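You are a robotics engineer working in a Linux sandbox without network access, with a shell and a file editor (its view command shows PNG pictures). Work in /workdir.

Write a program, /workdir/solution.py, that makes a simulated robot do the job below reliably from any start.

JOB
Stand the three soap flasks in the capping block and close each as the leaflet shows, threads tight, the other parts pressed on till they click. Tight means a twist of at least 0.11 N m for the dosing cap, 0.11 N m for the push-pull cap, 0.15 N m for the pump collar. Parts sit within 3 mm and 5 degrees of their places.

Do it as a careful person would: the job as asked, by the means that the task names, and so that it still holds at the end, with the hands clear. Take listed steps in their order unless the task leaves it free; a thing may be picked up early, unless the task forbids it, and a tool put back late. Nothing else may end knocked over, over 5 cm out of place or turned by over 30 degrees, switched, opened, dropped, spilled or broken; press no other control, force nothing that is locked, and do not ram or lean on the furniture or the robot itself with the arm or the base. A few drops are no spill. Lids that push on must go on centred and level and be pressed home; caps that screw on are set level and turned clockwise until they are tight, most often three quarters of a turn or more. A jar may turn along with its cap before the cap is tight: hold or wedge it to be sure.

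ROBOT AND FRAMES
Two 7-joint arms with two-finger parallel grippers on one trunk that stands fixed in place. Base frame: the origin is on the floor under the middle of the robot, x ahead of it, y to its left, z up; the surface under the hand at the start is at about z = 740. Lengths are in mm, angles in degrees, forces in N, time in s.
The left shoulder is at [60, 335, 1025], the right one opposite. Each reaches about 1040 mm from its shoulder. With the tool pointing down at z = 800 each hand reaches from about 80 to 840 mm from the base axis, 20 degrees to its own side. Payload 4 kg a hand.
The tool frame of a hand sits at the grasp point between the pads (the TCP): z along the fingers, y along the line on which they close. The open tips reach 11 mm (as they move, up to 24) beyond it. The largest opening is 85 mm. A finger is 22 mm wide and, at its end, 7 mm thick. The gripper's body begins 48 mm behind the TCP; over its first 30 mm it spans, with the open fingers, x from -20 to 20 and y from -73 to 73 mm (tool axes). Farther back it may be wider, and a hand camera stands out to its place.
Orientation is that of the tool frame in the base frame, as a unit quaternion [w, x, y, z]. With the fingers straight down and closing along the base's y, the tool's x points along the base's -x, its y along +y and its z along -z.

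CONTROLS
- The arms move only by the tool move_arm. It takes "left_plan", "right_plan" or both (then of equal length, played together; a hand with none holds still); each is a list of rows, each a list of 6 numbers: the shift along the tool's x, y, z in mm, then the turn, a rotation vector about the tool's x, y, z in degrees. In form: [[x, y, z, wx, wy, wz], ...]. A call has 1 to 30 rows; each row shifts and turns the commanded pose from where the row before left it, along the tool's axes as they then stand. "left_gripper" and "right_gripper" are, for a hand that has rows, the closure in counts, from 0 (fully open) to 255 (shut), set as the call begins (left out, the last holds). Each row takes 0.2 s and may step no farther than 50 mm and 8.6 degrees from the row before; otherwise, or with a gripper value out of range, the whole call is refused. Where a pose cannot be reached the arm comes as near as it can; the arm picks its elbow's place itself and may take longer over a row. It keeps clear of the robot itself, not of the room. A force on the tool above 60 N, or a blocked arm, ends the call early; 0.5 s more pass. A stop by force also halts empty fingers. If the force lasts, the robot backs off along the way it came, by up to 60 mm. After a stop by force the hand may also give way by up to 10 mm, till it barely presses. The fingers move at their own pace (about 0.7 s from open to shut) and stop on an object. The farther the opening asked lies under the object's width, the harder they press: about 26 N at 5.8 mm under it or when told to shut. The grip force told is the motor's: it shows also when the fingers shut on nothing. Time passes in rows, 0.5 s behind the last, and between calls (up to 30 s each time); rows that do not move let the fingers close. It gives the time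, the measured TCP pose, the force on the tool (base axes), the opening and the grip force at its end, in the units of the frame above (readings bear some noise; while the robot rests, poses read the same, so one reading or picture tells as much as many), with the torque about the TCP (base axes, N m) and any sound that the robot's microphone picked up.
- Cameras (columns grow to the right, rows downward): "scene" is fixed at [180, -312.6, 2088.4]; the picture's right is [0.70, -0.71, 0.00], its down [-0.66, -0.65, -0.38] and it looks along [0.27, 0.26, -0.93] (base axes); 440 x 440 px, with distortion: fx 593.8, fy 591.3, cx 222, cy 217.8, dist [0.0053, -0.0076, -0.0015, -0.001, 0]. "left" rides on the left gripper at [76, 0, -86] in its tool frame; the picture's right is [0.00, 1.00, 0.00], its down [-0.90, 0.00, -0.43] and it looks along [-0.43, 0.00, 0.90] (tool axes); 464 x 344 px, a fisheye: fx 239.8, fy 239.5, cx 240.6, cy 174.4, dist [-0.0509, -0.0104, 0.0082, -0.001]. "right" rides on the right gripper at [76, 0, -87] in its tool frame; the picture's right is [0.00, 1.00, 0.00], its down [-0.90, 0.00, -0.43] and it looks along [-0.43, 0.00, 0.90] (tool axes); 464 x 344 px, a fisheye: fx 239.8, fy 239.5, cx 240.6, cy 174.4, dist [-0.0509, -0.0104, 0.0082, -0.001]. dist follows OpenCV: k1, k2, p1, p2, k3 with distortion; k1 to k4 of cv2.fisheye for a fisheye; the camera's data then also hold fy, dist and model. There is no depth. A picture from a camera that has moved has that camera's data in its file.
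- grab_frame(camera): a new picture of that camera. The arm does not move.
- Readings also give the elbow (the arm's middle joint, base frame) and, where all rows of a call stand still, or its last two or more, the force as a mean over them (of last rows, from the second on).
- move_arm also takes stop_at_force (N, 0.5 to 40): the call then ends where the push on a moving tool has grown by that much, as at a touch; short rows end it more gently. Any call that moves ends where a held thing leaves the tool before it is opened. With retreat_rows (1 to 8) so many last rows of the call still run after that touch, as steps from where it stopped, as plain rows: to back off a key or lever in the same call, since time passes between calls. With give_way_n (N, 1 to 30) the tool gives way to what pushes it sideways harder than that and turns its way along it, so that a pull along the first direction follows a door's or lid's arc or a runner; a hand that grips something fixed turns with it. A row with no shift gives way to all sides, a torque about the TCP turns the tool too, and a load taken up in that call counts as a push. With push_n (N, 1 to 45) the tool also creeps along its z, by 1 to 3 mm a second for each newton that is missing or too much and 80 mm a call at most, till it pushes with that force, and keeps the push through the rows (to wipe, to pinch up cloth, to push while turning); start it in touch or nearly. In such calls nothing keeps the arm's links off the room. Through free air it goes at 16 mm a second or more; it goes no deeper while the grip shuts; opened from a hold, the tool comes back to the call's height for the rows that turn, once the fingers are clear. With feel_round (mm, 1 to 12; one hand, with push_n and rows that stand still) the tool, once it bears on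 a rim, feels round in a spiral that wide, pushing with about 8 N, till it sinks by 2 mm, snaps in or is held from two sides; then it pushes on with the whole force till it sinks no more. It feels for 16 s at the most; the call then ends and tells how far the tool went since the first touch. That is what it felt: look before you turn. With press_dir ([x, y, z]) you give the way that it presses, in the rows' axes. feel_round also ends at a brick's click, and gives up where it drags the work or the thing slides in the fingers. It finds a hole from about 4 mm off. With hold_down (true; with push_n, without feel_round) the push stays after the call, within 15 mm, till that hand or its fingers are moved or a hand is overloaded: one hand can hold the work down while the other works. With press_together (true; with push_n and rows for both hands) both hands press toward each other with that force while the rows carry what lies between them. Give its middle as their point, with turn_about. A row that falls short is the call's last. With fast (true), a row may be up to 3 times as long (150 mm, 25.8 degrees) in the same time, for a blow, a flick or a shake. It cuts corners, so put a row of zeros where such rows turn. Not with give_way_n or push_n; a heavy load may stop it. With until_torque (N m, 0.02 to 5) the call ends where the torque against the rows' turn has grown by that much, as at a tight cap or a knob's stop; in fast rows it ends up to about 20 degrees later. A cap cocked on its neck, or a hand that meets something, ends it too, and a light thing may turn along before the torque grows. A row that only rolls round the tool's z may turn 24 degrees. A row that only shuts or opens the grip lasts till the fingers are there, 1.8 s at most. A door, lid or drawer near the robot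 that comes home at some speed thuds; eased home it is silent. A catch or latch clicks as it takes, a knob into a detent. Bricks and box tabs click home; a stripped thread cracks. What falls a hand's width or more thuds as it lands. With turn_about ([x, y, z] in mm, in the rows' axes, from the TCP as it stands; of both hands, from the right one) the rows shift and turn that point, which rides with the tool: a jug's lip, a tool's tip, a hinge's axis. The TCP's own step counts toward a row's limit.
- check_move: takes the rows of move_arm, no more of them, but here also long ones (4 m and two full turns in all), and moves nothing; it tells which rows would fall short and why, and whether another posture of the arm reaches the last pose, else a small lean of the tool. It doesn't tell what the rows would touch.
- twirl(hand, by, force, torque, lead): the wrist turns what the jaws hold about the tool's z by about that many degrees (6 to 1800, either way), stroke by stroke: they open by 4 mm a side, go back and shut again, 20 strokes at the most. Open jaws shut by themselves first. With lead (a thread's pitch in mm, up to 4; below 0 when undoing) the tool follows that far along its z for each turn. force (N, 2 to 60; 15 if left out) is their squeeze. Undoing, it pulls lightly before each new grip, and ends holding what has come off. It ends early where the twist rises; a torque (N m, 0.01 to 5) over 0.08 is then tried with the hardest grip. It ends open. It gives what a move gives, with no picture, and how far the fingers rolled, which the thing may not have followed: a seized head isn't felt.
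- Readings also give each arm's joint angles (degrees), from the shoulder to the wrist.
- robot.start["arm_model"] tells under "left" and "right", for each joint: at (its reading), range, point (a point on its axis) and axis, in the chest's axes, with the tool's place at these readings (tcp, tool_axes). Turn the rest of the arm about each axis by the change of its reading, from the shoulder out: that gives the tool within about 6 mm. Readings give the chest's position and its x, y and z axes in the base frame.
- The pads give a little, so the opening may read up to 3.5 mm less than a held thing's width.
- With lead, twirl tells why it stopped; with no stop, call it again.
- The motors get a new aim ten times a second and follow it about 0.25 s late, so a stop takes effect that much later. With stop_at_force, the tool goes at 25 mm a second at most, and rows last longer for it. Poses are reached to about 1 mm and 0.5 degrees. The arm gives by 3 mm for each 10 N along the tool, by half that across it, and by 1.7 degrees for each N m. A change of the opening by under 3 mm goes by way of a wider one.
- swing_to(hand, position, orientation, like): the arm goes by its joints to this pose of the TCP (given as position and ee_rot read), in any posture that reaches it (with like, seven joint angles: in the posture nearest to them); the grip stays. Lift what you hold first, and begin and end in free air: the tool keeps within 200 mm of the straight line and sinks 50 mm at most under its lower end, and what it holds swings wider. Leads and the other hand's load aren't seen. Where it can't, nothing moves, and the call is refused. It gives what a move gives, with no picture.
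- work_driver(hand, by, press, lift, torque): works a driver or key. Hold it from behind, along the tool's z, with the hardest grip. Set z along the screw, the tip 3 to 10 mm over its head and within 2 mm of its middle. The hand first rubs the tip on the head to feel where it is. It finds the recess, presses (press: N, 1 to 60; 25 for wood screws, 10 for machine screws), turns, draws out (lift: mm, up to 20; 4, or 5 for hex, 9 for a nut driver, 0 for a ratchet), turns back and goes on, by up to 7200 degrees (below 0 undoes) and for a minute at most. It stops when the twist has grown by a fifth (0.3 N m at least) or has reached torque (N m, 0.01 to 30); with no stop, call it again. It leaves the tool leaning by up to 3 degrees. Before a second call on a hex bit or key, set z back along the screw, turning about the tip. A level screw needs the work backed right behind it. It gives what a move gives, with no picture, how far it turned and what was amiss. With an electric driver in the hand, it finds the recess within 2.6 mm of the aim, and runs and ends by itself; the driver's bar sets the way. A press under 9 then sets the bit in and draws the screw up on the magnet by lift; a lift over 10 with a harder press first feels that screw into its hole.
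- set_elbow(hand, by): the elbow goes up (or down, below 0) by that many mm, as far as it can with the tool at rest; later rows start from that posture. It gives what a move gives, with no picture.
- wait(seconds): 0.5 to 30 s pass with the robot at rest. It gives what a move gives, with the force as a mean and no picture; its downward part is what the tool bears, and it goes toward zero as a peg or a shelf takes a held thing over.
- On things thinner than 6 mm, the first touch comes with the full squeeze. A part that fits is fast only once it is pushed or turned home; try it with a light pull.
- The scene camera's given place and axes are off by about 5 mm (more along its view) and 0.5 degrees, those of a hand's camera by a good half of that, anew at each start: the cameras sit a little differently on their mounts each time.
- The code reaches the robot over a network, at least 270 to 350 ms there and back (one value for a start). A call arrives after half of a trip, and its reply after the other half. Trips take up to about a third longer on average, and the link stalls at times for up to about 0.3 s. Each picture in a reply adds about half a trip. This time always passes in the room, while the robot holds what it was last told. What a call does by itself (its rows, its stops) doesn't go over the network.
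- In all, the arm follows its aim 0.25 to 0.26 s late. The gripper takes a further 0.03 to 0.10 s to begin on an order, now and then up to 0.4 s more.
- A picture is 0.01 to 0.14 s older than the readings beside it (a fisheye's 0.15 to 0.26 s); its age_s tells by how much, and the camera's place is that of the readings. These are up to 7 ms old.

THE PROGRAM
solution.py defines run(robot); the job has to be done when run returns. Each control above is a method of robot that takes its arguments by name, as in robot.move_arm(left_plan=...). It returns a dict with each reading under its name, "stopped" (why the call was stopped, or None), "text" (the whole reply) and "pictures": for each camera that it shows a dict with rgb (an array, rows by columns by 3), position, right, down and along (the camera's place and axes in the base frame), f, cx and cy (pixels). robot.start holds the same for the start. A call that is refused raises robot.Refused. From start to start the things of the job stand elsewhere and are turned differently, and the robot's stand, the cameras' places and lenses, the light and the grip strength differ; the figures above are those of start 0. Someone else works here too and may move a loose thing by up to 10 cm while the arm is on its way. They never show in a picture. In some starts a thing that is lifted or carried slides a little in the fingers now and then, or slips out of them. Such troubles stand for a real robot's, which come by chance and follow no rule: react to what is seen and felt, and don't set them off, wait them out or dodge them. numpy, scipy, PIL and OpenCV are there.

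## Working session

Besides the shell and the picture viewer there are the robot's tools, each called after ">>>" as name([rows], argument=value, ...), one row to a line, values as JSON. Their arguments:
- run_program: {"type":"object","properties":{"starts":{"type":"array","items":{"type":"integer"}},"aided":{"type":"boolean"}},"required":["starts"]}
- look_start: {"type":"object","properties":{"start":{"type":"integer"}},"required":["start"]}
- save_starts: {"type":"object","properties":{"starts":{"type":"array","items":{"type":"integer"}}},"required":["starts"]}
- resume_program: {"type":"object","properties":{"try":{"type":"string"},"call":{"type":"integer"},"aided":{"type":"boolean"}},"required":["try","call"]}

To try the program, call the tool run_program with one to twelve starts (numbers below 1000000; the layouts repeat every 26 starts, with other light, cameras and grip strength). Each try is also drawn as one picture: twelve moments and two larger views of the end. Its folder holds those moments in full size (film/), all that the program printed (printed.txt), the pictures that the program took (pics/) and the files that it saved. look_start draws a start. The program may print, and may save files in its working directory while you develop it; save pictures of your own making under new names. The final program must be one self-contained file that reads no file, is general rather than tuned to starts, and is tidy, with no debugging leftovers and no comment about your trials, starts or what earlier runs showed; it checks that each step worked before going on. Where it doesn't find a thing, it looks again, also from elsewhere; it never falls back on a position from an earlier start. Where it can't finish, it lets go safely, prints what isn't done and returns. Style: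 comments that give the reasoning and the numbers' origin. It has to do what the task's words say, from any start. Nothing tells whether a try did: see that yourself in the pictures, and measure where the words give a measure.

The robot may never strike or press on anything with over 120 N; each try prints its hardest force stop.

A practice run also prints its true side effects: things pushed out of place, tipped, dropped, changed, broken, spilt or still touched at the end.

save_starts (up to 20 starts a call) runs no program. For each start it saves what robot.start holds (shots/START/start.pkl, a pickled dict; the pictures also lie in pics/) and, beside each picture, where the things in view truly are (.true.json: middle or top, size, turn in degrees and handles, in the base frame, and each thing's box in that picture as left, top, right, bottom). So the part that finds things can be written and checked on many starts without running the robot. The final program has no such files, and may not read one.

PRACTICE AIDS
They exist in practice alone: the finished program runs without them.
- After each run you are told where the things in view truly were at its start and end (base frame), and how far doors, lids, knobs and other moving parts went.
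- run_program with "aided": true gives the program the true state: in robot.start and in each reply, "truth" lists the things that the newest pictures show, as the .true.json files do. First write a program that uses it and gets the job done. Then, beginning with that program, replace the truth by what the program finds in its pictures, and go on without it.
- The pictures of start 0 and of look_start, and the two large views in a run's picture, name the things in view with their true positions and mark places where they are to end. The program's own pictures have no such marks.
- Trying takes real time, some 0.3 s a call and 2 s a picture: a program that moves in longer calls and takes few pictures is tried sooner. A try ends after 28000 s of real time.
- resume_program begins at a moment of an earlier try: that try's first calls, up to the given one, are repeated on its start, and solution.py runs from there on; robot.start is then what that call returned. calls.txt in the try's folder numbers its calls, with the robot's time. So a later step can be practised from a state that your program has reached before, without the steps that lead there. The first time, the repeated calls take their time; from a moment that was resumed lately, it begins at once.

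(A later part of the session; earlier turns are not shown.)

```bash
cd /workdir; cat src/g_job.py
```

```text
# ---------------------------------------------------------------- the job

PRESSED = ('insert', 'nozzle', 'dust cover', 'pump head')
TIGHT = {'dosing cap': 0.11, 'push-pull cap': 0.11, 'collar': 0.15}  # from the task
LEAD = 4.0  # pitch of the threads
FLASK_WEIGHT = 1.6  # as the wrist feels it; a part weighs next to nothing
PLAY = 5.5  # a flask turns along by this much, to the walls of its pocket; turning back as far centres it again
# Sideways offsets to try in turn where a thing meets a rim; a part goes on from about 2 mm off.
PROBES = [np.zeros(3)] + [yawed(a) @ [r, 0, 0] for r, first in ((1.6, 0), (3.0, 45)) for a in range(first, 360, 90)]
# Poses as (TCP, yaw, lean) from which the cameras see the whole bench from all sides, above the leaflet's top.
SURVEY = {'left': [((560, 250, 1050), 0, -15), ((640, 200, 1060), 90, 0), ((620, 280, 1070), 180, 0), ((630, 290, 1060), 270, 0)],
          'right': [((570, -290, 1050), 0, -12), ((660, -230, 1060), 270, 0), ((620, -130, 1070), 180, 0), ((630, -130, 1060), 90, 0)]}
ELSEWHERE = ((0, 0), (-110, 70), (10, -110))  # shifts of those poses, ahead and outward, for a further look
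PATIENCE = 10  # mishaps in one step after which the job is given up


class Job:
    def __init__(self, robot):
        self.arms = [Arm(robot, 'left'), Arm(robot, 'right')]
        self.scene = Scene()
        self.planner = Planner(self.scene, self.arms)
        self.done = []  # names of the steps that are finished and checked
        self.handled = None  # name of the thing that a hand last reached for
        self.heading_for = None  # the arm that last set out for a posture, and that posture
        self.unsure = []  # names of the things that need a closer look
        self.missed = {}  # name -> the place where a hand last did not see the thing
        self.turned = 0.0  # how far the cap that is being screwed on has been turned

    # ---- moving

    def reach(self, arm, p, R):
        posture = self.planner.posture(arm, p, R)
        if posture is None:
            raise Trouble('a place is out of reach')
        return posture

    def park_posture(self, arm):
        postures = (arm.posture_for(arm.park, tool(yaw)) for yaw in range(0, 360, 15))
        return min(filter(None, postures), key=lambda posture: abs(posture.q[6] - arm.q[6]))

    def park(self, arm):
        if not arm.parked:
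            for via in self.planner.route(arm, self.park_posture(arm)):
                arm.swing(via)
            arm.parked = True

    def travel(self, arm, posture, opening=None):
        """Take the hand to the posture, with the other one out of the way. An empty hand may be given an opening."""
        self.park(self.planner.other(arm))
        if opening is not None and abs(arm.opening - opening) > 1.5:
            for _ in range(4):
                if self.planner.finger_room(arm.posture_at(arm.q), arm.opening, opening) > 8:
                    break
                arm.rise(30)
            arm.set_opening(opening)
        self.heading_for = arm, posture
        for via in self.planner.route(arm, posture):
            arm.swing(via)

    # ---- looking

    def overview(self, ahead, outward):
        """Pictures of the whole bench by both hands."""
        views = []
        for arm in self.arms:
            postures = [arm.posture_for(np.add(p, [ahead, outward * arm.side, 0.0]), tool(yaw, lean))
                        for p, yaw, lean in SURVEY[arm.name]]
            arm.set_opening(85)
            own = []
            for posture in sorted(filter(None, postures), key=lambda posture: -posture.q[6] * np.sign(arm.q[6])):
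                arm.swing(posture)
                own.append(arm.look())
            arm.swing(self.park_posture(arm))
            arm.parked = True
            if not self.scene.things:
                balance(arm.camera, own)
            views += own
        return views

    def survey(self):
        """Find everything, from more places if anything is missing."""
        for arm in self.arms:
            arm.rise(max(1050 - arm.p[2], 1))
        views = []
        for shift in ELSEWHERE:
            views += self.overview(*shift)
            self.scene.survey(views)
            missing = [thing.name for thing in self.scene.others('leaflet', *ON_BOARD) if thing.match < FOUND]
            if not missing:
                break
        else:
            raise Impasse(f'nowhere to be seen: {", ".join(missing)}')
        self.unsure = [name for name in ORDER if self.scene.doubtful(self.scene[name])]

    def search(self):
        """Look over the bench again after something was not as expected."""
        for arm in self.arms:
            self.park(arm)
        views = []
        for shift in ELSEWHERE:
            views += self.overview(*shift)
            moved = self.scene.refresh(views, self.handled)
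            for name in moved:
                thing = self.scene[name]
                # A part that has been dropped may rest any way up, which only a close look tells.
                if thing.match > 0.15 and (name in PARTS or self.scene.doubtful(thing) or self.scene.perch(name)):
                    self.examine(name)
            missing = [name for name in moved if self.scene[name].match < FOUND]
            self.scene.ruled_out += [self.scene[name] for name in missing]
            if all(name in PARTS and self.found_between_flasks(name) for name in missing):
                self.scene.ruled_out.clear()
                return
        raise Impasse(f'nowhere to be seen: {", ".join(missing)}')

    def found_between_flasks(self, name):
        """The flasks hide the top of the block from afar, so a lost part is sought there from close by."""
        scene, block = self.scene, self.scene['block']
        for y in (PITCH / 2, -PITCH / 2):
            guesses = [Thing(name, block.at([x, y, block.shape.height])) for x in (0, -14, 14, -28, 28)]
            views = self.close_ups(guesses[0], [block.R @ [x, 0, 1] for x in (-1, 0, 0.6)])
            scene[name] = best_of([scene.standing(views, name, guess.heart) for guess in guesses])
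            scene.refine(name, views)
            if scene[name].match > SEEN and scene.between_flasks(scene[name]):
                return True
        return False

    def close_ups(self, thing, directions):
        views = []
        for direction in directions:
            arm, posture = self.planner.viewpoint(thing.middle, direction, 180 + thing.shape.height)
            self.travel(arm, posture, 85)
            views.append(arm.look())
        return views

    def examine(self, name):
        """Look at a thing from above and from three sides; if it lies, two of them are its ends."""
        thing = self.scene[name]
        first = heading(thing.R[:, 2]) if thing.lies else 90
        sides = sorted((first, first + 180, first + 90 * np.sign(wrap(first))), key=lambda angle: angle % 360)
        self.scene.refine(name, self.close_ups(thing, [yawed(angle) @ [1, 0, 0.8] for angle in sides] + [UP]))

    # ---- picking and placing

    def sight(self, plan):
        """Bring the hand over the thing and look. Returns its pose, turned about its axis as the plan has it."""
        arm, pick, name = plan.arm, plan.pick, plan.held.name
        self.handled = name
        self.travel(arm, pick.above, pick.opening)
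        view = arm.look()
        was, now = self.scene[name], self.scene.track(name, [view])
        for thing in self.scene.vanished(view) + [was] * (now is None):
            # A thing that a search has found again where it was missed merely does not show from here.
            if np.linalg.norm(thing.middle - self.missed.get(thing.name, 0)) > 4:
                self.missed[thing.name] = thing.middle
                raise Trouble(f'the {thing.name} is not where it was')
        now = now or was
        # One view is less exact than a survey, but more exact than the place where a hand let go. The
        # collar is black among shadows from afar, while its bore shows sharply from here.
        trust = 0.8 if name in self.scene.set_down or name == 'collar' else 0.4
        return pick.thing.nudged(trust * np.r_[now.middle - was.middle, turn_vector(now.R @ was.R.T)])

    def take_hold(self, arm, held, width, thing):
        """From above, go down round the thing and grip it."""
        p, R = hand_for(held, thing)
        clear = headroom(held, thing)
        arm.swing(self.reach(arm, p + UP * (clear - 15), R))
        if arm.slide(p, step=4, stop_at_force=5):
            arm.rise(clear)
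            raise Trouble(f'the fingers met something on the way down to the {thing.name}')
        self.grip(arm, held, width)

    def pick(self, plan):
        thing = self.sight(plan)
        self.take_hold(plan.arm, plan.held, plan.width, thing)
        if self.caught(plan.arm):
            plan.arm.clicked = True
            raise Trouble(f'the {thing.name} holds fast on its flask')
        plan.arm.rise(max(headroom(plan.held, thing), LIFTS.get(thing.name, 0)))

    def grip(self, arm, held, width):
        off = (arm.aim[0] - arm.p) @ arm.R * [1, 0, 1]  # the pads centre it between them, but not along them
        arm.set_opening(0)
        if abs(arm.opening - width) > 3.5:  # the pads give by that much at most, says the task
            reading = arm.opening
            arm.release(max(width, reading) + 8)
            arm.rise(60)
            raise Trouble(f'the fingers closed to {reading:.0f} mm, which is not the {held.name}')
        arm.held = held.moved(held.p + off)

    def caught(self, arm):
        """Lift a part that is over its seat a little. If the flask comes along, set both back and tell so.

        A cap catches the thread as soon as it is set on, and one that has slid in the fingers does so unnoticed.
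        """
        name = arm.held.name
        if name in FLASKS or np.hypot(*(arm.load().middle - self.scene.seat(name).middle)[:2]) > 15:
            return False
        arm.rise(8)
        if arm.weigh() < FLASK_WEIGHT / 2:
            return False
        arm.bear_down(16, 4)
        flask, _, rest, _ = SEATS[name]
        arm.felt_at(self.scene[flask].p[2] + rest)
        return True

    def let_go(self, arm, opening):
        held, thing = arm.held, arm.load()
        self.scene[thing.name] = thing
        arm.release(opening)
        if thing.name == 'pump head':  # its disc may overhang the fingers
            arm.slide(arm.aim[0] - 20 * arm.R[:, 2])
        arm.rise(headroom(held, thing))

    def set_down(self, arm, place, caution=0):
        """Put the held thing on the bench, or the pump into its holder, by touch; with caution, from that much higher."""
        thing = place.thing
        height = 30 + (LIFTS.get(thing.name, 0) if thing.tilt < 30 else 0)
        p, R = hand_for(arm.held, thing)
        self.travel(arm, self.reach(arm, p + UP * (height + caution), R))
        if caution and arm.slide(p + UP * height, step=4, stop_at_force=5):
            raise Impasse(f'something is in the way under the {thing.name}')
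        if not arm.bear_down(height + 12, 4):  # it has slid less far than was assumed
            arm.bear_down(thing.top - thing.bottom, 4)
        arm.felt_at(thing.p[2])
        self.let_go(arm, place.opening)
        self.scene[thing.name] = thing
        self.scene.set_down.add(thing.name)

    def put_down(self, arm):
        """After a mishap, set what the hand holds on a free place, as it is gripped."""
        load, planner = arm.load(), self.planner
        # Where the fingers would be too near the bench, the thing has to drop the last few millimetres.
        for drop, goals in product((0, 8), (planner.stand_goals(load), planner.lie_goals(load))):
            goals = [(cost, goal.moved(goal.p + drop * UP)) for cost, goal in goals]
            place = planner.choose(arm, arm.held, max(arm.opening, GRIPS[load.name][0]), goals, arm.q[6], 90)
            if place:
                return self.set_down(arm, place, caution=60)
        raise Trouble(f'there is no place to set the {load.name} down')

    def put_aside(self, name):
        """Take the thing to a free place, standing if that can be done. Tells False if it cannot be gripped."""
        plan, tilt = self.planner.aside(self.scene[name]), self.scene[name].tilt
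        if plan:
            self.pick(plan)
            self.set_down(plan.arm, plan.place)
            if tilt > 4:  # it was turned in the air, so it may have toppled
                self.examine(name)
        return bool(plan)

    def fingertips_on(self, thing, depth, stroke=np.zeros(3)):
        """Touch the thing's top, which may lie lower by that depth, with the shut fingers. Returns the arm and the height felt."""
        plan = self.planner.touch(thing, stroke)
        if plan is None:
            raise Impasse(f'there is no room to touch the {thing.name}')
        arm, touch = plan.arm, plan.pick.posture
        self.travel(arm, plan.pick.above, 0)
        arm.swing(self.reach(arm, touch.p + UP * 14, touch.R))
        if not arm.bear_down(22 + depth, 3):
            arm.rise(35)
            raise Trouble(f'the fingertips do not feel the {thing.name}')
        return arm, plan.pick.thing.top + arm.p[2] - touch.p[2]

    def drag(self, name):
        """Draw a thing that cannot be gripped to where it has more room."""
        thing = self.scene[name]
        stroke, self.handled = self.planner.way_out(thing), name
        arm, _ = self.fingertips_on(thing, 0, stroke)
        arm.slide(arm.aim[0] + stroke, step=1.5, push_n=5, press_dir=(-UP @ arm.aim[1]).tolist())
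        arm.aim = arm.p, arm.R
        arm.rise(45)
        self.scene[name] = dragged(thing, stroke)
        self.examine(name)

    def sweep(self, name):
        """Push a part out from between the flasks and off the block, then see where it has gone."""
        arm, (above, *path) = self.planner.sweep(self.scene[name])
        self.handled = name
        self.travel(arm, above, 0)
        arm.slide(*[posture.p for posture in path], step=3, stop_at_force=6)
        arm.rise(above.p[2] - arm.p[2])
        self.search()

    def make_room(self, name):
        """Change something so that the thing, or its seat, can be got at."""
        thing, seat = self.scene[name], self.scene.seat(name)
        # A thing that stands free already gains nothing by being moved, so then its seat is what is hemmed in.
        free = thing.tilt < 4 and any(np.linalg.norm(p - thing.p) < 15 for _, p in self.planner.free_spots(thing))
        if not free and self.put_aside(name):
            return
        if self.scene.between_flasks(thing):
            return self.sweep(name)
        spot = (seat if free else thing).middle
        for other in sorted(self.scene.loose(), key=lambda other: other.distance(spot)):
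            if other.name != name and other.distance(spot) < (120 if other.name in FLASKS else 50) and self.put_aside(other.name):
                return
        self.drag(name)

    def fetch(self, name):
        """Get the thing into a hand, in a grasp that suits its seat; it is set down and gripped anew as needed."""
        for _ in range(8):
            plan = self.planner.to_seat(self.scene[name])
            if plan:
                self.pick(plan)
                return plan
            self.make_room(name)
        raise Impasse(f'the {name} could not be gripped as it has to be')

    def clear_block(self):
        """Parts that the flasks would hem in, once they stand in the block, are moved away while there is room."""
        for _ in range(10):
            name = self.planner.hemmed_in()
            if name is None:
                return
            self.make_room(name)

    def set_on(self, arm, seat):
        """Lower the held thing on to its seat by touch, trying a little to each side where it meets a rim."""
        name, entry = seat.name, self.scene.entry(seat.name)
        miss, rest = (entry, 0) if name in FLASKS else np.subtract(SEATS[name][1:3], SEATS[name][3])
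        p, R = hand_for(arm.held, seat)
        self.travel(arm, self.reach(arm, p + UP * (entry + 30), R))
        # A flask can slide far before the fingers lose it; its bottom then arrives that much earlier.
        hover, inside = (entry + 25, entry - 5) if name in FLASKS else (entry + SAG, (miss + rest) / 2)

        def height():
            return arm.p[2] - p[2]

        for probe in PROBES:
            arm.swing(self.reach(arm, p + probe + UP * hover, R))
            # A light touch does not tip the thing in the fingers. At each stop the hand gives way sideways,
            # so going on from there follows a lead-in. Nozzle and head rest too near their miss for a touch to tell.
            for _ in range(5 if miss - rest > 5 else 0):
                before = height()
                arm.bear_down(before - rest + 8, 6 if name in FLASKS else 4)
                if arm.clicked or height() < rest + 3 or height() > before - 1:
                    break
            if name in PRESSED and not arm.clicked and (height() < inside or miss - rest <= 5):
                # The fingers hold about 15 N along the pads; the arm gives by 12 mm under that.
                arm.bear_down(height() + 12, 14)
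            if arm.clicked or height() < min(inside, miss - 5.5) or self.caught(arm):
                return
            arm.rise(hover - height())
        raise Trouble(f'the {name} would not go on')

    def press_home(self, name):
        """Press a part that sits on its seat with the fingertips, which can push harder than they can hold."""
        seat, (_, miss, rest, home) = self.scene.seat(name), SEATS[name]
        part = self.scene[name] = Thing(name, seat.p + UP * (miss - home), yawed(heading(self.scene[name].R[:, 0])))
        arm, top = self.fingertips_on(part, miss - home)
        spot, level = arm.p, top - seat.top < rest - home + 6
        # The arm gives by up to 1 mm for each newton, partly sideways, so each stage takes back the last one's drift.
        for _ in range(12 if level else 0):
            if arm.slide(arm.aim[0] + (spot - arm.p) * [1, 1, 0] - UP * 4, step=2.5) or arm.clicked or arm.force[2] > 36:
                break
        arm.slide(spot + UP * 25)
        if level and not arm.clicked:  # it may have been home already; if it is not, it stands 3 mm proud or more
            arm, top = self.fingertips_on(part, miss - home)
            arm.rise(25)
            arm.clicked = abs(top - seat.top) < 1.5
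        if not arm.clicked:
            raise Trouble(f'the {name} does not click')
        return arm

    # ---- turning

    def twist(self, arm, angle, step, still=0, **options):
        """Turn the held thing clockwise about its axis, following a thread down; returns the angle turned."""
        axis, (p, R), before = arm.load().p, arm.aim, arm.R
        angles = np.linspace(0, angle, int(np.ceil(abs(angle) / step)) + 1)[1:]
        poses = [(axis + yawed(-a) @ (p - axis) - UP * LEAD * a / 360, yawed(-a) @ R) for a in angles]
        arm.follow(poses + poses[-1:] * still, **options)
        return angle / 2 + float(wrap(heading(before[:, 1]) - heading(arm.R[:, 1]) - angle / 2))

    def resistance(self, arm):
        """The torque that the held thing puts up against a clockwise turn about its axis."""
        return arm.torque[2] + np.cross(arm.p - arm.load().p, arm.force)[2] / 1000

    def tighten(self, arm, name):
        """Turn on in small steps with the torque read at rest. Tells whether it rose well over the limit."""
        torques = [0, 0]
        for _ in range(10):
            self.turned += self.twist(arm, 2, 1, still=2)
            torques.append(self.resistance(arm))
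            if torques[-1] > 2 * TIGHT[name] or min(torques[-3:]) > 1.25 * TIGHT[name]:
                return True
        return False

    def regrip(self, last, cap, arm, held, start):
        """Grip the cap at the start of a stroke. `last` is the arm that has just let go of it, if any."""
        width, p_start = GRIPS[cap.name][0], cap.p - start.R @ held.p
        if arm is last and abs(arm.R[2, 2] - start.R[2, 2]) < 0.01:
            back = (heading(start.R[:, 1]) - heading(arm.R[:, 1]) + 20) % 360 - 20
            (p, R), angles = arm.aim, np.linspace(0, back, int(abs(back) / 8) + 2)[1:]
            arm.follow([(cap.p + yawed(a) @ (p - cap.p), yawed(a) @ R) for a in angles])
            arm.swing(self.reach(arm, p_start, start.R))
            self.grip(arm, held, width)
        else:
            if last:
                last.rise(headroom(held, cap))
            self.travel(arm, self.reach(arm, p_start + UP * headroom(held, cap), start.R), width + 12)
            self.take_hold(arm, held, width, cap.moved(R=start.R @ held.R))

    def screw(self, arm, name):
        """Screw the cap down, stroke by stroke. `arm` is the one that holds it on its thread, if any."""
        width, home = GRIPS[name][0], self.scene.seat(name).p[2]
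        rest = home + SEATS[name][2] - SEATS[name][3]
        rows = min(self.planner.arcs(arm, arm.held, width, arm.load())[1][0] - 3, 24) if arm else 0
        strokes = None
        while self.turned < 800:  # the threads are one and a half turns long
            if rows > 0:
                before = self.turned
                self.turned += self.twist(arm, 8 * rows, 8, until_torque=0.15)
                if arm.stopped and self.tighten(arm, name):
                    self.twist(arm, -PLAY, 2, still=1)
                    if self.turned < 270:  # the task's three quarters of a turn
                        self.turned += self.twist(arm, before - self.turned - 15, 8)
                        if self.turned < 0:  # turned back off the thread, so it lifts off
                            self.scene.mounted.remove(name)
                        raise Trouble(f'the {name} binds before it is down')
                    return self.let_go(arm, width + 12)
            cap = arm.load() if arm else self.scene[name]
            cap = self.scene[name] = Thing(name, np.r_[cap.p[:2], max(rest - LEAD * self.turned / 360, home)])
            if arm:
                arm.release(width + 12)
            strokes = strokes or self.planner.strokes(cap)
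            self.regrip(arm, cap, *strokes[:3])
            arm, rows = strokes[0], strokes[3]
        self.scene.mounted.remove(name)  # it has missed the thread, so it lifts off
        raise Trouble(f'the {name} does not get tight')

    def aim_spout(self, arm):
        """Turn the pump head, which is free on its stem, till its spout points as the leaflet shows."""
        name = 'pump head'
        for _ in range(4):
            head = self.confirm(arm, name)
            error = float(wrap(heading(head.R[:, 0]) - heading(self.scene.seat(name).R[:, 0])))
            if abs(error) < 2.5:  # half of what the task allows
                return
            head = self.scene[name] = self.scene[name].moved(R=head.R)
            angle, play = np.clip(error, -60, 60), PLAY * np.sign(error)
            plan = self.planner.transfer(head, [(0, head.nudged(np.r_[0, 0, 0, 0, 0, -angle - play]))], 0)
            if plan is None:
                break
            arm = plan.arm
            self.travel(arm, plan.pick.above, plan.pick.opening)
            self.take_hold(arm, plan.held, plan.width, head)
            self.twist(arm, angle + play, 3)
            self.twist(arm, -play, 2, still=1)
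            self.let_go(arm, plan.pick.opening)
        raise Trouble('the spout does not point the right way')

    # ---- the steps

    def confirm(self, arm, name):
        """The thing as it is seen on its seat, from where the hand is or else from above and from the front."""
        for close in (False, True) if arm else (True,):
            thing = self.scene[name]
            views = self.close_ups(thing, [UP, yawed(180) @ [1, 0, 1]]) if close else [arm.look()]
            self.scene[name] = self.scene.aimed(views, thing)
            seen = self.scene.track(name, views)
            if seen:
                return seen
        self.scene.mounted.remove(name)
        raise Trouble(f'the {name} is not seen on its seat')

    @property
    def clicked(self):
        return any(arm.clicked for arm in self.arms)

    def begin_anew(self):
        self.turned = 0.0
        for arm in self.arms:
            arm.clicked = False

    def mount(self, name):
        """One step of the leaflet. After a mishap it goes on from whatever state the thing is in."""
        arm, scene = None, self.scene
        if name not in scene.mounted:
            if not scene.on_seat(name):
                self.begin_anew()
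                if name in FLASKS:
                    self.clear_block()
                plan = self.fetch(name)
                arm = plan.arm
                self.set_on(arm, plan.place.thing)
            scene.mounted.append(name)
        if name in TIGHT:
            self.screw(arm, name)
        elif arm:
            self.let_go(arm, plan.place.opening)
        if name in PRESSED and not self.clicked:
            arm = self.press_home(name)
        scene[name] = scene[name].moved(np.r_[scene[name].p[:2], scene.seat(name).p[2]])
        if name == 'pump head':
            self.aim_spout(arm)
        elif name not in TIGHT:  # for a cap, the torque and the number of turns are the proof
            self.confirm(arm, name)

    def free_hands(self):
        """Take the hands up out of whatever they are at, and empty them."""
        for arm in self.arms:
            if arm.held and (arm.clicked or arm.held.name in self.scene.mounted or self.caught(arm)):
                self.let_go(arm, arm.opening + 12)
            elif arm.held:
                arm.rise(max(self.scene.top_under(arm.load()) - arm.load().bottom, 0) + SAG + 5)
                self.put_down(arm)
            elif not arm.parked and arm.p[2] < 950:  # higher than that it is clear of the closed flasks
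                arm.rise(30)

    def recover(self, name):
        if self.heading_for:
            arm, posture = self.heading_for
            arm.shunned.append(posture.q)
        self.free_hands()
        if name in self.scene.mounted:
            self.examine(name)
            part = self.scene[name]
            # A part that sits askew or has not clicked is taken off, to be set on afresh.
            if part.match < SEEN or part.tilt > 4 or (name in PRESSED and not self.clicked):
                self.scene.mounted.remove(name)
                if part.match > SEEN and self.put_aside(name):
                    return
        self.search()

    def step(self, name):
        """Mount the thing, and after each mishap put things right and try again. Tells whether it is done."""
        self.begin_anew()
        patience = PATIENCE
        while patience > 0:
            try:
                if patience < PATIENCE:
                    self.recover(name)
                while self.unsure:
                    self.examine(self.unsure.pop())
                self.mount(name)
                return True
            except Trouble as trouble:
                print(f'{name}: {trouble}')
                patience -= trouble.weight
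        return False

    def do(self):
        self.survey()
        for name in takewhile(self.step, ORDER):
            self.done.append(name)

    def withdraw(self):
        """Leave nothing in the fingers and take the hands clear."""
        try:
            self.free_hands()
        except Trouble:
            for arm in self.arms:
                if arm.held:  # lower it on to whatever is under it
                    arm.bear_down(arm.load().bottom - TABLE + 10, 4)
                    self.let_go(arm, arm.opening + 12)
        if self.scene.things:  # before that, the hands are still up where they look from
            for arm in self.arms:
                self.park(arm)


def run(robot):
    job = Job(robot)
    for stage in (job.do, job.withdraw):
        try:
            stage()
        except Exception as trouble:  # whatever has ended the work, the hands are still to be emptied and taken clear
            print(f'Stopped: {trouble}')
    undone = [name for name in ORDER if name not in job.done]
    print(f'Not done: {", ".join(undone)}.' if undone else 'The three flasks stand in the block and are closed.')
```

```bash
cd /workdir; cat src/f_plan.py
```

```text
# ---------------------------------------------------------------- planning

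# Width between the pads, and the band of heights over the thing's base that has this width.
GRIPS = {'insert': (15.5, 11, 27), 'dosing cap': (36, 0, 38), 'push-pull cap': (30.5, 0, 17), 'nozzle': (18, 0, 17),
         'dust cover': (28, 0, 27), 'pump': (14, 87, 102), 'collar': (32.5, 0, 17), 'pump head': (26, 12, 24),
         **{name: (34, 56, 85) for name in FLASKS}}  # a flask gripped lower would meet the palm with its neck
LEANS = (0, 12, 24, 36, 46, 56, 72, 90, 108, 130, 144, 168)  # between the fingers and the thing's axis
LIFTS = {'pump': 100}  # its dip tube has to leave the holder
SAFE = 20  # clearance wanted on the way through the air


def spins(name):
    """The turns about its axis that leave a thing looking the same."""
    return (0, 180) if name in FLASKS else (0,) if name == 'pump head' else range(0, 360, 15)


def too_flat(fingers, thing):
    """Whether a hand with its fingers this way leans too far: beyond 58 degrees, its connector meets the bench."""
    return -fingers[2] < np.cos(np.radians(58 if thing.p[2] < TABLE + 100 else 75))


def holds(thing):
    """The ways to grip the thing, as (turn about its axis, width, lower and upper end of the band)."""
    width, low, high = GRIPS[thing.name]
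    if thing.name in FLASKS:
        return (0, width, low, high), (90, 52, low, high)
    if thing.name == 'pump head' and thing.tilt > 45:  # its spout is in the way at the disc, so by the stem
        return [(side, 14.6, 0, 14) for side in (73, 107, 253, 287)]
    if thing.name == 'pump head':  # the spout has to pass between the fingers
        return [(angle + end, width, low, high) for angle in (0, -25, 25, -50, 50) for end in (0, 180)]
    if thing.name == 'insert' and thing.tilt > 100:  # its spout is too near the bench, so by the flange
        return (0, 26, 3, 17),
    return (0, width, low, high),


def grasp(name, hold, lean, rests):
    """The thing in the tool frame, gripped so that the pads cover as much of the band as they can.

    rests: pairs of a pose of the thing and the height that the fingers have to stay over there.
    """
    side, width, low, high = hold
    R, reach = tool(side, lean), UP * tip_reach(width)
    out, height = (axis.ravel() for axis in np.mgrid[-26:26.1, low - 10:high + 12])
    tips = np.outer(out, yawed(side)[:, 0]) + np.outer(height, UP)
    fingers = (np.vstack([corners(*box) for box in finger_boxes(width)]) - reach) @ R.T
    allowed = np.ones(len(tips), bool)
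    for thing, floor in rests:
        allowed &= thing.at(tips)[:, 2] + (fingers @ thing.R[2]).min() >= floor
    if low > 10:  # a flange lies under the band
        allowed &= height + (corners((-11, 0, -14), (11, 0, 0)) @ R[2]).min() >= low + 1.5
    if name == 'pump head':
        # The spout, and the rim of the disc if that is not what is gripped, are 3 mm thick about these lines.
        lines = np.vstack([np.linspace([10, 0, 19.5], [32, 0, 19.5], 8)] + [rings((19.5, 9.5))] * (low == 0))
        lines = (lines - tips[:, None]) @ R + reach
        allowed &= np.min([box_distance(lines, *box).min(1) for box in finger_boxes(width)], 0) > 4
    band = (np.outer(np.arange(low + 0.5, high), UP) - tips[:, None]) @ R
    covered = (np.abs(band[..., 0]) < 10) & (band[..., 2] < 0) & (band[..., 2] > -36)
    length = covered.sum(1)
    off_middle = np.abs(np.sum(band[..., 0] * covered, 1)) / np.maximum(length, 1)
    score = np.where(allowed & (length >= 4), np.minimum(length, 26) - 0.3 * off_middle + 0.02 * height, 0)
    best = np.argmax(score)
    if score[best] <= 0:
        return None, 0
    return Thing(name, reach - tips[best] @ R, R.T), length[best]


def headroom(held, thing):
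    """How far the hand has to rise from its grasp till the fingertips are 25 mm over the thing."""
    p, R = hand_for(held, thing)
    return thing.top + 25 - (p[2] + 23 * R[2, 2] - 11 * abs(R[2, 0]))


def dragged(thing, stroke):
    """The thing after fingertips on it have made that stroke. Where it rolls under them, it follows only half the way."""
    across = unit(np.cross(UP, thing.R[:, 2])) * (thing.lies and thing.name not in (*FLASKS, 'pump head'))
    return thing.moved(thing.p + stroke - across * (stroke @ across) / 2)


class Choice:
    """A posture for gripping a thing, with the opening that there is room for and the posture above it."""

    def __init__(self, cost, thing, posture, above, opening):
        self.cost, self.thing, self.posture, self.above, self.opening = cost, thing, posture, above, opening


class Plan:
    def __init__(self, cost, arm, held, width, pick, place):
        self.cost, self.arm, self.held, self.width, self.pick, self.place = cost, arm, held, width, pick, place


def cheapest(plans):
    return min(filter(None, plans), key=lambda plan: plan.cost, default=None)


class Planner:
    def __init__(self, scene, arms):
        self.scene, self.arms = scene, arms

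    def posture(self, arm, p, R):
        # Each arm leaves the far side of the bench to the other, which is parked there.
        posture = arm.posture_for(p, R, SIDE_WALL + arm.side * self.scene['block'].p[1])
        if posture and arm.side * (p[1] - MIDDLE) > -250 and np.hypot(*(posture.wrist - self.other(arm).park)[:2]) > 200:
            return posture
        return None

    def other(self, arm):
        return self.arms[arm is self.arms[0]]

    def room(self, posture, opening, skip=(), held=None):
        return self.scene.gap(*posture.spheres(opening, held), skip)

    def finger_room(self, posture, *openings):
        """The least room that the empty hand has while it goes from one opening to another."""
        return min(self.room(posture, opening) for opening in np.linspace(*openings, 4))

    def strain(self, arm, posture, roll):
        """Cost of a posture: a stretched arm, a twisted or back-bent wrist, the last joint's roll to it, and mishaps there."""
        stretch, q = np.linalg.norm(posture.wrist - arm.shoulder) - 660, posture.q
        mishaps = sum(np.abs(q - shunned).max() < 20 for shunned in arm.shunned)
        return 0.08 * max(stretch, 0) + 0.02 * abs(q[4]) + 3 * (q[5] < 0) + 0.015 * abs(q[6] - roll) + 6 * mishaps

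    def choose(self, arm, held, width, options, roll, lift):
        """The best way to have the hand on the thing in one of its poses, given as (cost, thing).

        With a width of 0 the fingers stay shut.
        """
        reachable = []
        for cost, thing in options:
            p, R = hand_for(held, thing)
            if too_flat(R[:, 2], thing) or abs(R[2, 1]) > 0.28:  # one finger may be lower than the other by 16 degrees
                continue
            posture = self.posture(arm, p, R)
            above = posture and self.posture(arm, p + UP * max(headroom(held, thing), lift), R)
            if above and abs(above.q[6] - posture.q[6]) < 90:
                reachable.append((cost + self.strain(arm, above, roll) + 15 * abs(R[2, 1]), thing, posture, above))
        best = None
        for cost, thing, posture, above in sorted(reachable, key=lambda option: option[0]):
            if best and cost >= best.cost:
                break
            for gap, extra in ((7, 0), (3.5, 4), (2, 10)) if width else ((0, 0),):  # gap between each pad and the thing
                room = self.room(posture, width + 2 * gap, [thing.name])
                total = cost + extra + 2 * max(8 - room, 0)
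                if room > 1 and (not best or total < best.cost):
                    best = Choice(total, thing, posture, above, width + 2 * gap)
        return best

    def carry(self, cost, held, width, starts, goals, lift):
        """The best plan that takes the thing from one of the starts to one of the goals in this grasp, or None."""
        plans = []
        for arm in self.arms:
            pick = self.choose(arm, held, width, starts, arm.q[6], LIFTS.get(held.name, 0))
            place = pick and self.choose(arm, held, width, goals, pick.posture.q[6], lift)
            plans.append(place and Plan(cost + pick.cost + place.cost + 2 * arm.parked, arm, held, width, pick, place))
        return cheapest(plans)

    def transfer(self, thing, goals, lift, rock=0):
        """The best grasp that takes the thing to one of the goals, given as (cost, thing), or None.

        rock: by how much the pads may be askew to the thing, which they then tip as they close.
        """
        name, best = thing.name, None
        level = 0 if thing.tilt < 3 or len(spins(name)) < 3 else heading(thing.R[2])  # makes the closing line level
        starts = [(0, thing.moved(R=thing.R @ yawed(level + spin))) for spin in spins(name)]
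        if rock:
            starts = [(0, start.nudged(np.r_[0, 0, 0, start.R[:, 0] * angle])) for _, start in starts for angle in (rock, -rock)]
        for lean, sign, hold, higher in product(LEANS, (1, -1), holds(thing), (0, 7)):
            side, width = hold[:2]
            slant = max(abs(goals[0][1].tilt - lean), abs(thing.tilt - lean))
            cost = 0.2 * slant + 2 * (sign < 0) + higher + 0.05 * abs(wrap(2 * side))
            if (best and cost >= best.cost) or (lean == 0 and sign < 0):
                continue
            # The start and the goal in which the hand points down most steeply set the depth of the grasp.
            along = tool(side, sign * lean)[:, 2]
            start, goal = (min(options, key=lambda option: option[1].R[2] @ along)[1] for options in (starts, goals))
            if too_flat(start.R @ along, start) or too_flat(goal.R @ along, goal):
                continue
            margin = 3.5 if thing.tilt < 3 else 2
            # On its seat, the pump head stands 13 mm over the collar.
            base = goal.bottom - 13 * (name == 'pump head' and goal.bottom > TABLE + 50)
            held, length = grasp(name, hold, sign * lean, [(start, thing.bottom + margin + higher), (goal, base + margin)])
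            if held:
                best = cheapest([best, self.carry(cost + 0.5 * max(12 - length, 0), held, width, starts, goals, lift)])
        return best

    def by_its_ends(self, cup, goals):
        """The plan that takes a lying cup between its ends, for when its sides are hard to get at, or None."""
        starts, goals = ([(cost, pose.moved(R=pose.R @ yawed(spin))) for cost, pose in poses for spin in spins(cup.name)]
                         for poses in ([(0, cup)], goals))
        # The fingertips end 9 mm over the floor, so that the hand can lean by 40 degrees.
        length, depth = cup.shape.height, cup.shape.girth - 9
        grasps = [Thing(cup.name, [0, end * length / 2, tip_reach(length) - depth], turn([90 * end, 0, 0])) for end in (1, -1)]
        return cheapest(self.carry(8, held, length, starts, goals, 30) for held in grasps)

    def to_seat(self, thing):
        """The plan that takes the thing straight to its seat. One that lies or leans is stood up first, if that can be done."""
        seat = self.scene.seat(thing.name)
        if thing.tilt < 4 or thing.name in ('pump', 'pump head'):
            goals = [(0, seat.moved(R=seat.R @ yawed(spin))) for spin in spins(thing.name)]
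            if thing.name == 'pump head' and thing.tilt > 4:  # it may go on askew and be turned there
                goals = [(0.05 * abs(spin), seat.moved(R=seat.R @ yawed(spin))) for spin in range(-180, 180, 20)]
            return self.transfer(thing, goals, self.scene.entry(thing.name) + 30)
        return None

    def aside(self, thing):
        """The plan that stands the thing in a free place, or else lays it there so that it can be stood up."""
        stand, lie = self.stand_goals(thing), self.lie_goals(thing)
        if thing.name == 'pump':
            return self.transfer(thing, lie, 30) if thing.tilt > 30 else None
        if thing.tilt < 30:
            return self.transfer(thing, stand, 30) or self.transfer(thing, stand, 30, rock=14)
        if 100 < thing.tilt < 135:
            # The hand cannot turn it all the way, but from 20 degrees off, half of what would topple it, it rights itself.
            stand = [(cost, goal.moved(R=goal.R @ turn([0, off, 0])).resting(TABLE)) for cost, goal in stand for off in (20, -20)]
        if thing.tilt > 135:  # where there is no room to tip it over, it is first carried out on its head
            inverted = [(cost, goal.nudged(np.r_[0, 0, 0, 180, 0, 0])) for cost, goal in stand]
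            return self.transfer(thing, lie, 30) or self.transfer(thing, inverted, 30)
        level = abs(thing.tilt - 90) < 5 and thing.name in (*CUPS, 'push-pull cap')
        return self.transfer(thing, stand, 30) or cheapest([self.transfer(thing, lie, 30), level and self.by_its_ends(thing, lie)])

    def touch(self, thing, stroke):
        """The plan that sets the shut fingertips on the thing's top, with room for a level stroke from there."""
        plans, shape = [], thing.shape
        top = thing.middle + 0.3 * shape.girth * unit(stroke) + UP * (shape.girth if thing.lies else shape.height / 2)
        poses = [Thing(thing.name, top - UP * shape.height, yawed(yaw)) for yaw in range(0, 360, 15)]
        for lean, arm in product((0, 12, -12, 24, -24, 36, 46, 56), self.arms):
            R = tool(0, lean)
            edge = np.array([-11 * np.sign(round(R[2, 0], 3)), 0, tip_reach(0)])  # the tips' lowest edge
            held = Thing(thing.name, edge - shape.height * R[2], R.T)
            roomy = [(0, pose) for pose in poses
                     if not stroke.any() or self.choose(arm, held, 0, [(0, pose.moved(pose.p + stroke))], 0, 0)]
            choice = self.choose(arm, held, 0, roomy, arm.q[6], 0)
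            plans.append(choice and Plan(choice.cost + 0.3 * abs(lean) + 4 * arm.parked, arm, held, 0, choice, None))
        return cheapest(plans)

    def ways_out(self, thing):
        """Up to eight different strokes that would drag the thing over its floor to where the fingers have more room."""
        others, floor, width = self.scene.screens(thing), self.scene.floor(thing.middle), 2 * thing.shape.girth + 6
        body = thing.at(thing.shape.points[::3])
        body[:, 2] = np.maximum(body[:, 2], floor + 5)
        fingers = np.vstack([surface(*box, 11) for box in finger_boxes(width)]) - UP * tip_reach(width)
        yaws = heading(thing.R[:, 2]) + np.arange(0, 180, 90 if thing.lies else 15)
        hands = np.array([fingers @ tool(yaw).T for yaw in yaws]) + UP * (floor + 4)

        def distance(X):
            return np.min([other.distance(X) for other in others] + [self.scene.wall_distance(X)], 0)

        options, least = [], min(distance(body).min(), 1) - 0.5
        for angle in range(0, 360, 15):
            for length in range(4, 41, 2):
                stroke = yawed(angle) @ [length, 0, 0]
                if distance(body + stroke).min() < least or self.scene.floor(thing.middle + 1.2 * stroke) != floor:
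                    break
                end = dragged(thing, stroke).middle * [1, 1, 0]
                # Beyond 700 mm from a shoulder, the arm can no longer lean the hand as it likes.
                far = min(np.hypot(*(end - arm.shoulder)[:2]) for arm in self.arms) - 700
                options.append((0.1 * length + 0.3 * max(far, 0) - min(distance(hands + end).min(1).max(), 10), stroke))
        strokes = []
        for _, stroke in sorted(options, key=lambda option: option[0]):
            if all(np.linalg.norm(stroke - other) > 14 for other in strokes):
                strokes.append(stroke)
        return strokes[:8]

    def way_out(self, thing):
        """The stroke after which the thing can be gripped, or else the longest of the three most promising."""
        strokes = [stroke for stroke in self.ways_out(thing) if self.touch(thing, stroke)]
        if not strokes:
            raise Impasse(f'the {thing.name} is stuck where it cannot be gripped')
        return next((stroke for stroke in strokes if self.aside(dragged(thing, stroke))), max(strokes[:3], key=np.linalg.norm))

    def sweep(self, part):
        """An arm and the postures that take its shut fingers in between the flasks, down behind a part and out to the front."""
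        scene, block = self.scene, self.scene['block']
        y = np.copysign(PITCH / 2, block.local(part.middle)[1])
        before, (behind, _, over) = block.shape.bounds[0][0] - 5, block.local(part.at(part.shape.points)).max(0) + [16, 0, 8]
        tops = [scene[name].top - TABLE for name in scene.mounted if abs(block.local(scene[name].p)[1] - y) < PITCH]
        for lean, arm, yaw in product((0, 4, 8, 12, 18), sorted(self.arms, key=lambda arm: arm.parked), (90, 270)):
            R = block.R @ turn([0, -lean, 0]) @ tool(yaw)
            # The camera's mount, which touches things 107 mm behind the tips, has to pass over the closures on both sides.
            z = max([block.shape.height + 6] + [top + 2 + 107 * R[2, 2] + 16 * abs(R[2, 1]) for top in tops])
            tips = block.at([[before, y, z + 140], [behind, y, max(over, z)], [behind, y, z], [before, y, z]])
            postures = [self.posture(arm, tip - tip_reach(0) * R[:, 2], R) for tip in tips]
            # Edgeways, the fingers pass between the flasks with 2 mm to spare, which the hand's rough boxes would deny.
            if (all(posture and self.room(posture, 0, [part.name, *scene.mounted]) > 1 for posture in postures)
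                    and np.ptp([posture.q[6] for posture in postures]) < 90):
                return arm, postures
        raise Impasse(f'the {part.name} is stuck between the flasks')

    def hemmed_in(self):
        """Rehearse the steps; returns the first part near the block that would be hard to grip when its turn comes."""
        future = Planner(self.scene.copy(), self.arms)
        for name in ORDER:
            if name in self.scene.mounted:
                continue
            if name in PARTS and self.scene['block'].distance(self.scene[name].middle) < 120:
                plan = future.to_seat(self.scene[name])
                if not plan or plan.pick.cost + 0.2 * angle_between(plan.pick.posture.R[:, 2], -UP) > 14:
                    return name
            future.scene.things[name] = future.scene.seat(name)
            future.scene.mounted.append(name)
        return None

    def arcs(self, arm, held, width, cap):
        """Turns of the hand about the cap's axis, 8 degrees apart and clockwise, each with the number that may follow."""
        postures, stack = [], self.scene.stack(cap)
        for i in range(45):
            p, R = hand_for(held, cap.moved(R=yawed(-8 * i) @ cap.R))
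            posture = self.posture(arm, p + UP * headroom(held, cap), R) and self.posture(arm, p, R)
            postures.append(posture if posture and self.room(posture, width + 12, stack) > 4 else None)
        counts = []
        for first in range(45):
            run = list(takewhile(bool, postures[first:] + postures[:first]))
            steps = [abs(b.q[6] - a.q[6]) < 40 for a, b in zip(run, run[1:])]  # the last joint cannot pass its end
            counts.append(len(list(takewhile(bool, steps))))
        return postures, counts

    def strokes(self, cap):
        """The arm, the grasp and the first posture for the longest strokes on a cap, and their rows."""
        width, options = GRIPS[cap.name][0], []
        for lean, arm in product((0, 12, 24, 36), self.arms):
            held, _ = grasp(cap.name, (0, *GRIPS[cap.name]), lean, [(cap, cap.p[2] + 3.5)])
            postures, counts = self.arcs(arm, held, width, cap)
            first = int(np.argmax(counts))
            rows = min(counts[first] - 3, 24)  # three rows are kept back for the last tightening
            if rows >= 3:
                first = (first + (counts[first] - 3 - rows) // 2) % 45
                options.append((100 / rows + 0.15 * lean + 2 * arm.parked, arm, held, postures[first], rows))
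        if not options:
            raise Impasse(f'there is no room to turn the {cap.name}')
        return min(options, key=lambda option: option[0])[1:]

    def free_spots(self, thing, count=3):
        """Places on the bench within easy reach of both arms, with room for the fingers all round."""
        grid = np.array([[x, y, TABLE + 8] for x in range(400, 561, 20) for y in range(-140, 221, 20)], float)
        room = np.min([other.distance(grid) for other in self.scene.others(thing.name)], 0)
        need = 45 + thing.shape.height / 2
        cost = np.maximum(need - room, 0) + 0.03 * np.linalg.norm(grid - thing.p, axis=1) + 0.04 * np.abs(grid[:, 0] - 470)
        spots = []
        for _ in range(count):
            best = np.argmin(cost)
            spots.append((0.3 * cost[best], np.r_[grid[best, :2], TABLE]))
            cost[np.linalg.norm(grid - grid[best], axis=1) < 70] = np.inf
        return spots

    def stand_goals(self, thing):
        if thing.name == 'pump':  # it stands only in its holder
            return [(0, thing.moved(self.scene['tube'].p + 3 * UP, yawed(yaw))) for yaw in range(0, 360, 20)]
        # A pump head is best stood with its spout to the robot, as it is to end.
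        return [(cost + 0.05 * abs(yaw - 180) * (thing.name == 'pump head'), thing.moved(p, yawed(yaw)))
                for cost, p in self.free_spots(thing) for yaw in range(0, 360, 20)]

    def lie_goals(self, thing):
        """Lying with its top to the robot, from where a hand that leans back can stand it up."""
        attitudes = LYING[thing.name]
        if thing.name != 'pump head':  # laid level, it tips on to its resting side by itself
            attitudes = sorted({(90, roll + end) for _, roll in attitudes for end in (0, 180)})
        elif thing.tilt > 135:  # up to a tilt of 120 degrees, its weight is on the stem's side of the disc's rim
            attitudes = [(100, roll) for _, roll in attitudes]
        poses = [(cost + 0.1 * abs(yaw - 180), p, yawed(yaw) @ turn([0, tilt, 0]) @ yawed(roll))
                 for cost, p in self.free_spots(thing) for yaw in range(140, 221, 20) for tilt, roll in attitudes]
        return [(cost, thing.moved(p - R[:, 2] * thing.shape.height / 2, R).resting(TABLE)) for cost, p, R in poses]

    def viewpoint(self, target, direction, distance):
        """An arm and a posture that see the target from about this direction, above the fingers in the picture."""
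        options = []
        for arm, yaw, lean in product(self.arms, range(0, 360, 15), (-40, -25, -10, 5, 25, 45)):
            R = tool(yaw, lean)
            sight = R @ unit(np.array([-0.2, 0, 1]))
            posture = self.posture(arm, target - distance * sight - R @ CAMERA, R)
            if posture:
                cost = 0.4 * angle_between(-sight, direction) + self.strain(arm, posture, arm.q[6]) + 6 * arm.parked
                options.append((cost, arm, posture, sight))
        for _, arm, posture, sight in sorted(options, key=lambda option: option[0]):
            line = target - np.outer(np.arange(35, distance, 8), sight)
            screens = [thing for thing in self.scene.others() if thing.distance(target) > 10]
            if self.finger_room(posture, 0, 85) > SAFE and all(thing.distance(line).min() > 0 for thing in screens):
                return arm, posture
        raise Trouble('there is no place to look from')

    def swing_room(self, arm, start, end):
        """By how much a swing between two sets of joint angles keeps the clearance that it should."""
        count = int(np.max(np.abs(end - start) * [3, 3, 2, 2, 1.5, 1.5, 0.7]) / 6) + 2  # steps of about 20 mm
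        postures = [arm.posture_at(q) for q in np.linspace(start, end, count)]
        skip = [arm.held.name] if arm.held else []
        rooms = [self.room(posture, arm.opening, skip, arm.held) for posture in postures]
        # Close to its ends a swing cannot have more room than they have.
        steps = np.arange(count)
        spare = np.min(rooms - np.minimum(SAFE, np.minimum(rooms[0] + 2 * steps, rooms[-1] + 2 * steps[::-1]) - 2))
        if arm.held and arm.held.name in FLASKS:  # an open flask should not tip on the way, which counts as 5 mm missing
            tilts = [angle_between(posture.R @ arm.held.R[:, 2], UP) for posture in postures]
            if max(tilts) > max(tilts[0], tilts[-1]) + 15:
                return min(spare, 0) - 5
        return spare

    def raised(self, arm, p, R, height):
        """The pose lifted to that height, and drawn towards the shoulder as far as the arm needs."""
        inward = unit((arm.shoulder - p) * [1, 1, 0])
        postures = (self.posture(arm, np.r_[p[:2], height] + back * inward, R) for back in (0, 25, 50, 100, 150))
        return next(filter(None, postures), None) if height > p[2] + 10 else None

    def route(self, arm, goal):
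        """Postures that lead to the goal clear of everything: as low as may be, so that nothing can fall far."""
        known = {}

        def room(start, end):
            if (start, end) not in known:
                known[start, end] = self.swing_room(arm, arm.exact(start) if start else arm.q, arm.exact(end))
            return known[start, end]

        def routes():
            yield [goal]
            for height in range(860, 1150, 40):
                up, over = self.raised(arm, arm.p, arm.R, height), self.raised(arm, goal.p, goal.R, height)
                yield from ([*vias, goal] for vias in ([up], [over], [up, over]) if all(vias))
            # Where a wall is in the way of the wrist's turn, the hand turns over the middle of the bench. The
            # shoulder alone lifts it at both ends, since the wrist might flip on the way straight up.
            for lift, y in product((12, 24), (150, 0)):
                up, over = (arm.posture_at(q - lift * np.eye(7)[1]) for q in (arm.q, arm.exact(goal)))
                turns = [self.posture(arm, np.array([500, MIDDLE + y * arm.side, 1020]), R) for R in (arm.R, goal.R)]
                for vias in (turns[:1], turns[1:], turns):
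                    yield [up, *filter(None, vias), over, goal]

        best = -12, None  # a route with less than half of the wanted clearance will not do
        for route in routes():
            least = 0
            for start, end in zip([None] + route, route):
                least = min(least, room(start, end))
                if least <= best[0]:
                    break
            if least >= 0:
                return route
            best = max(best, (least, route), key=lambda option: option[0])
        if best[1] is None:
            raise Trouble('there is no clear way for the arm')
        return best[1]
```

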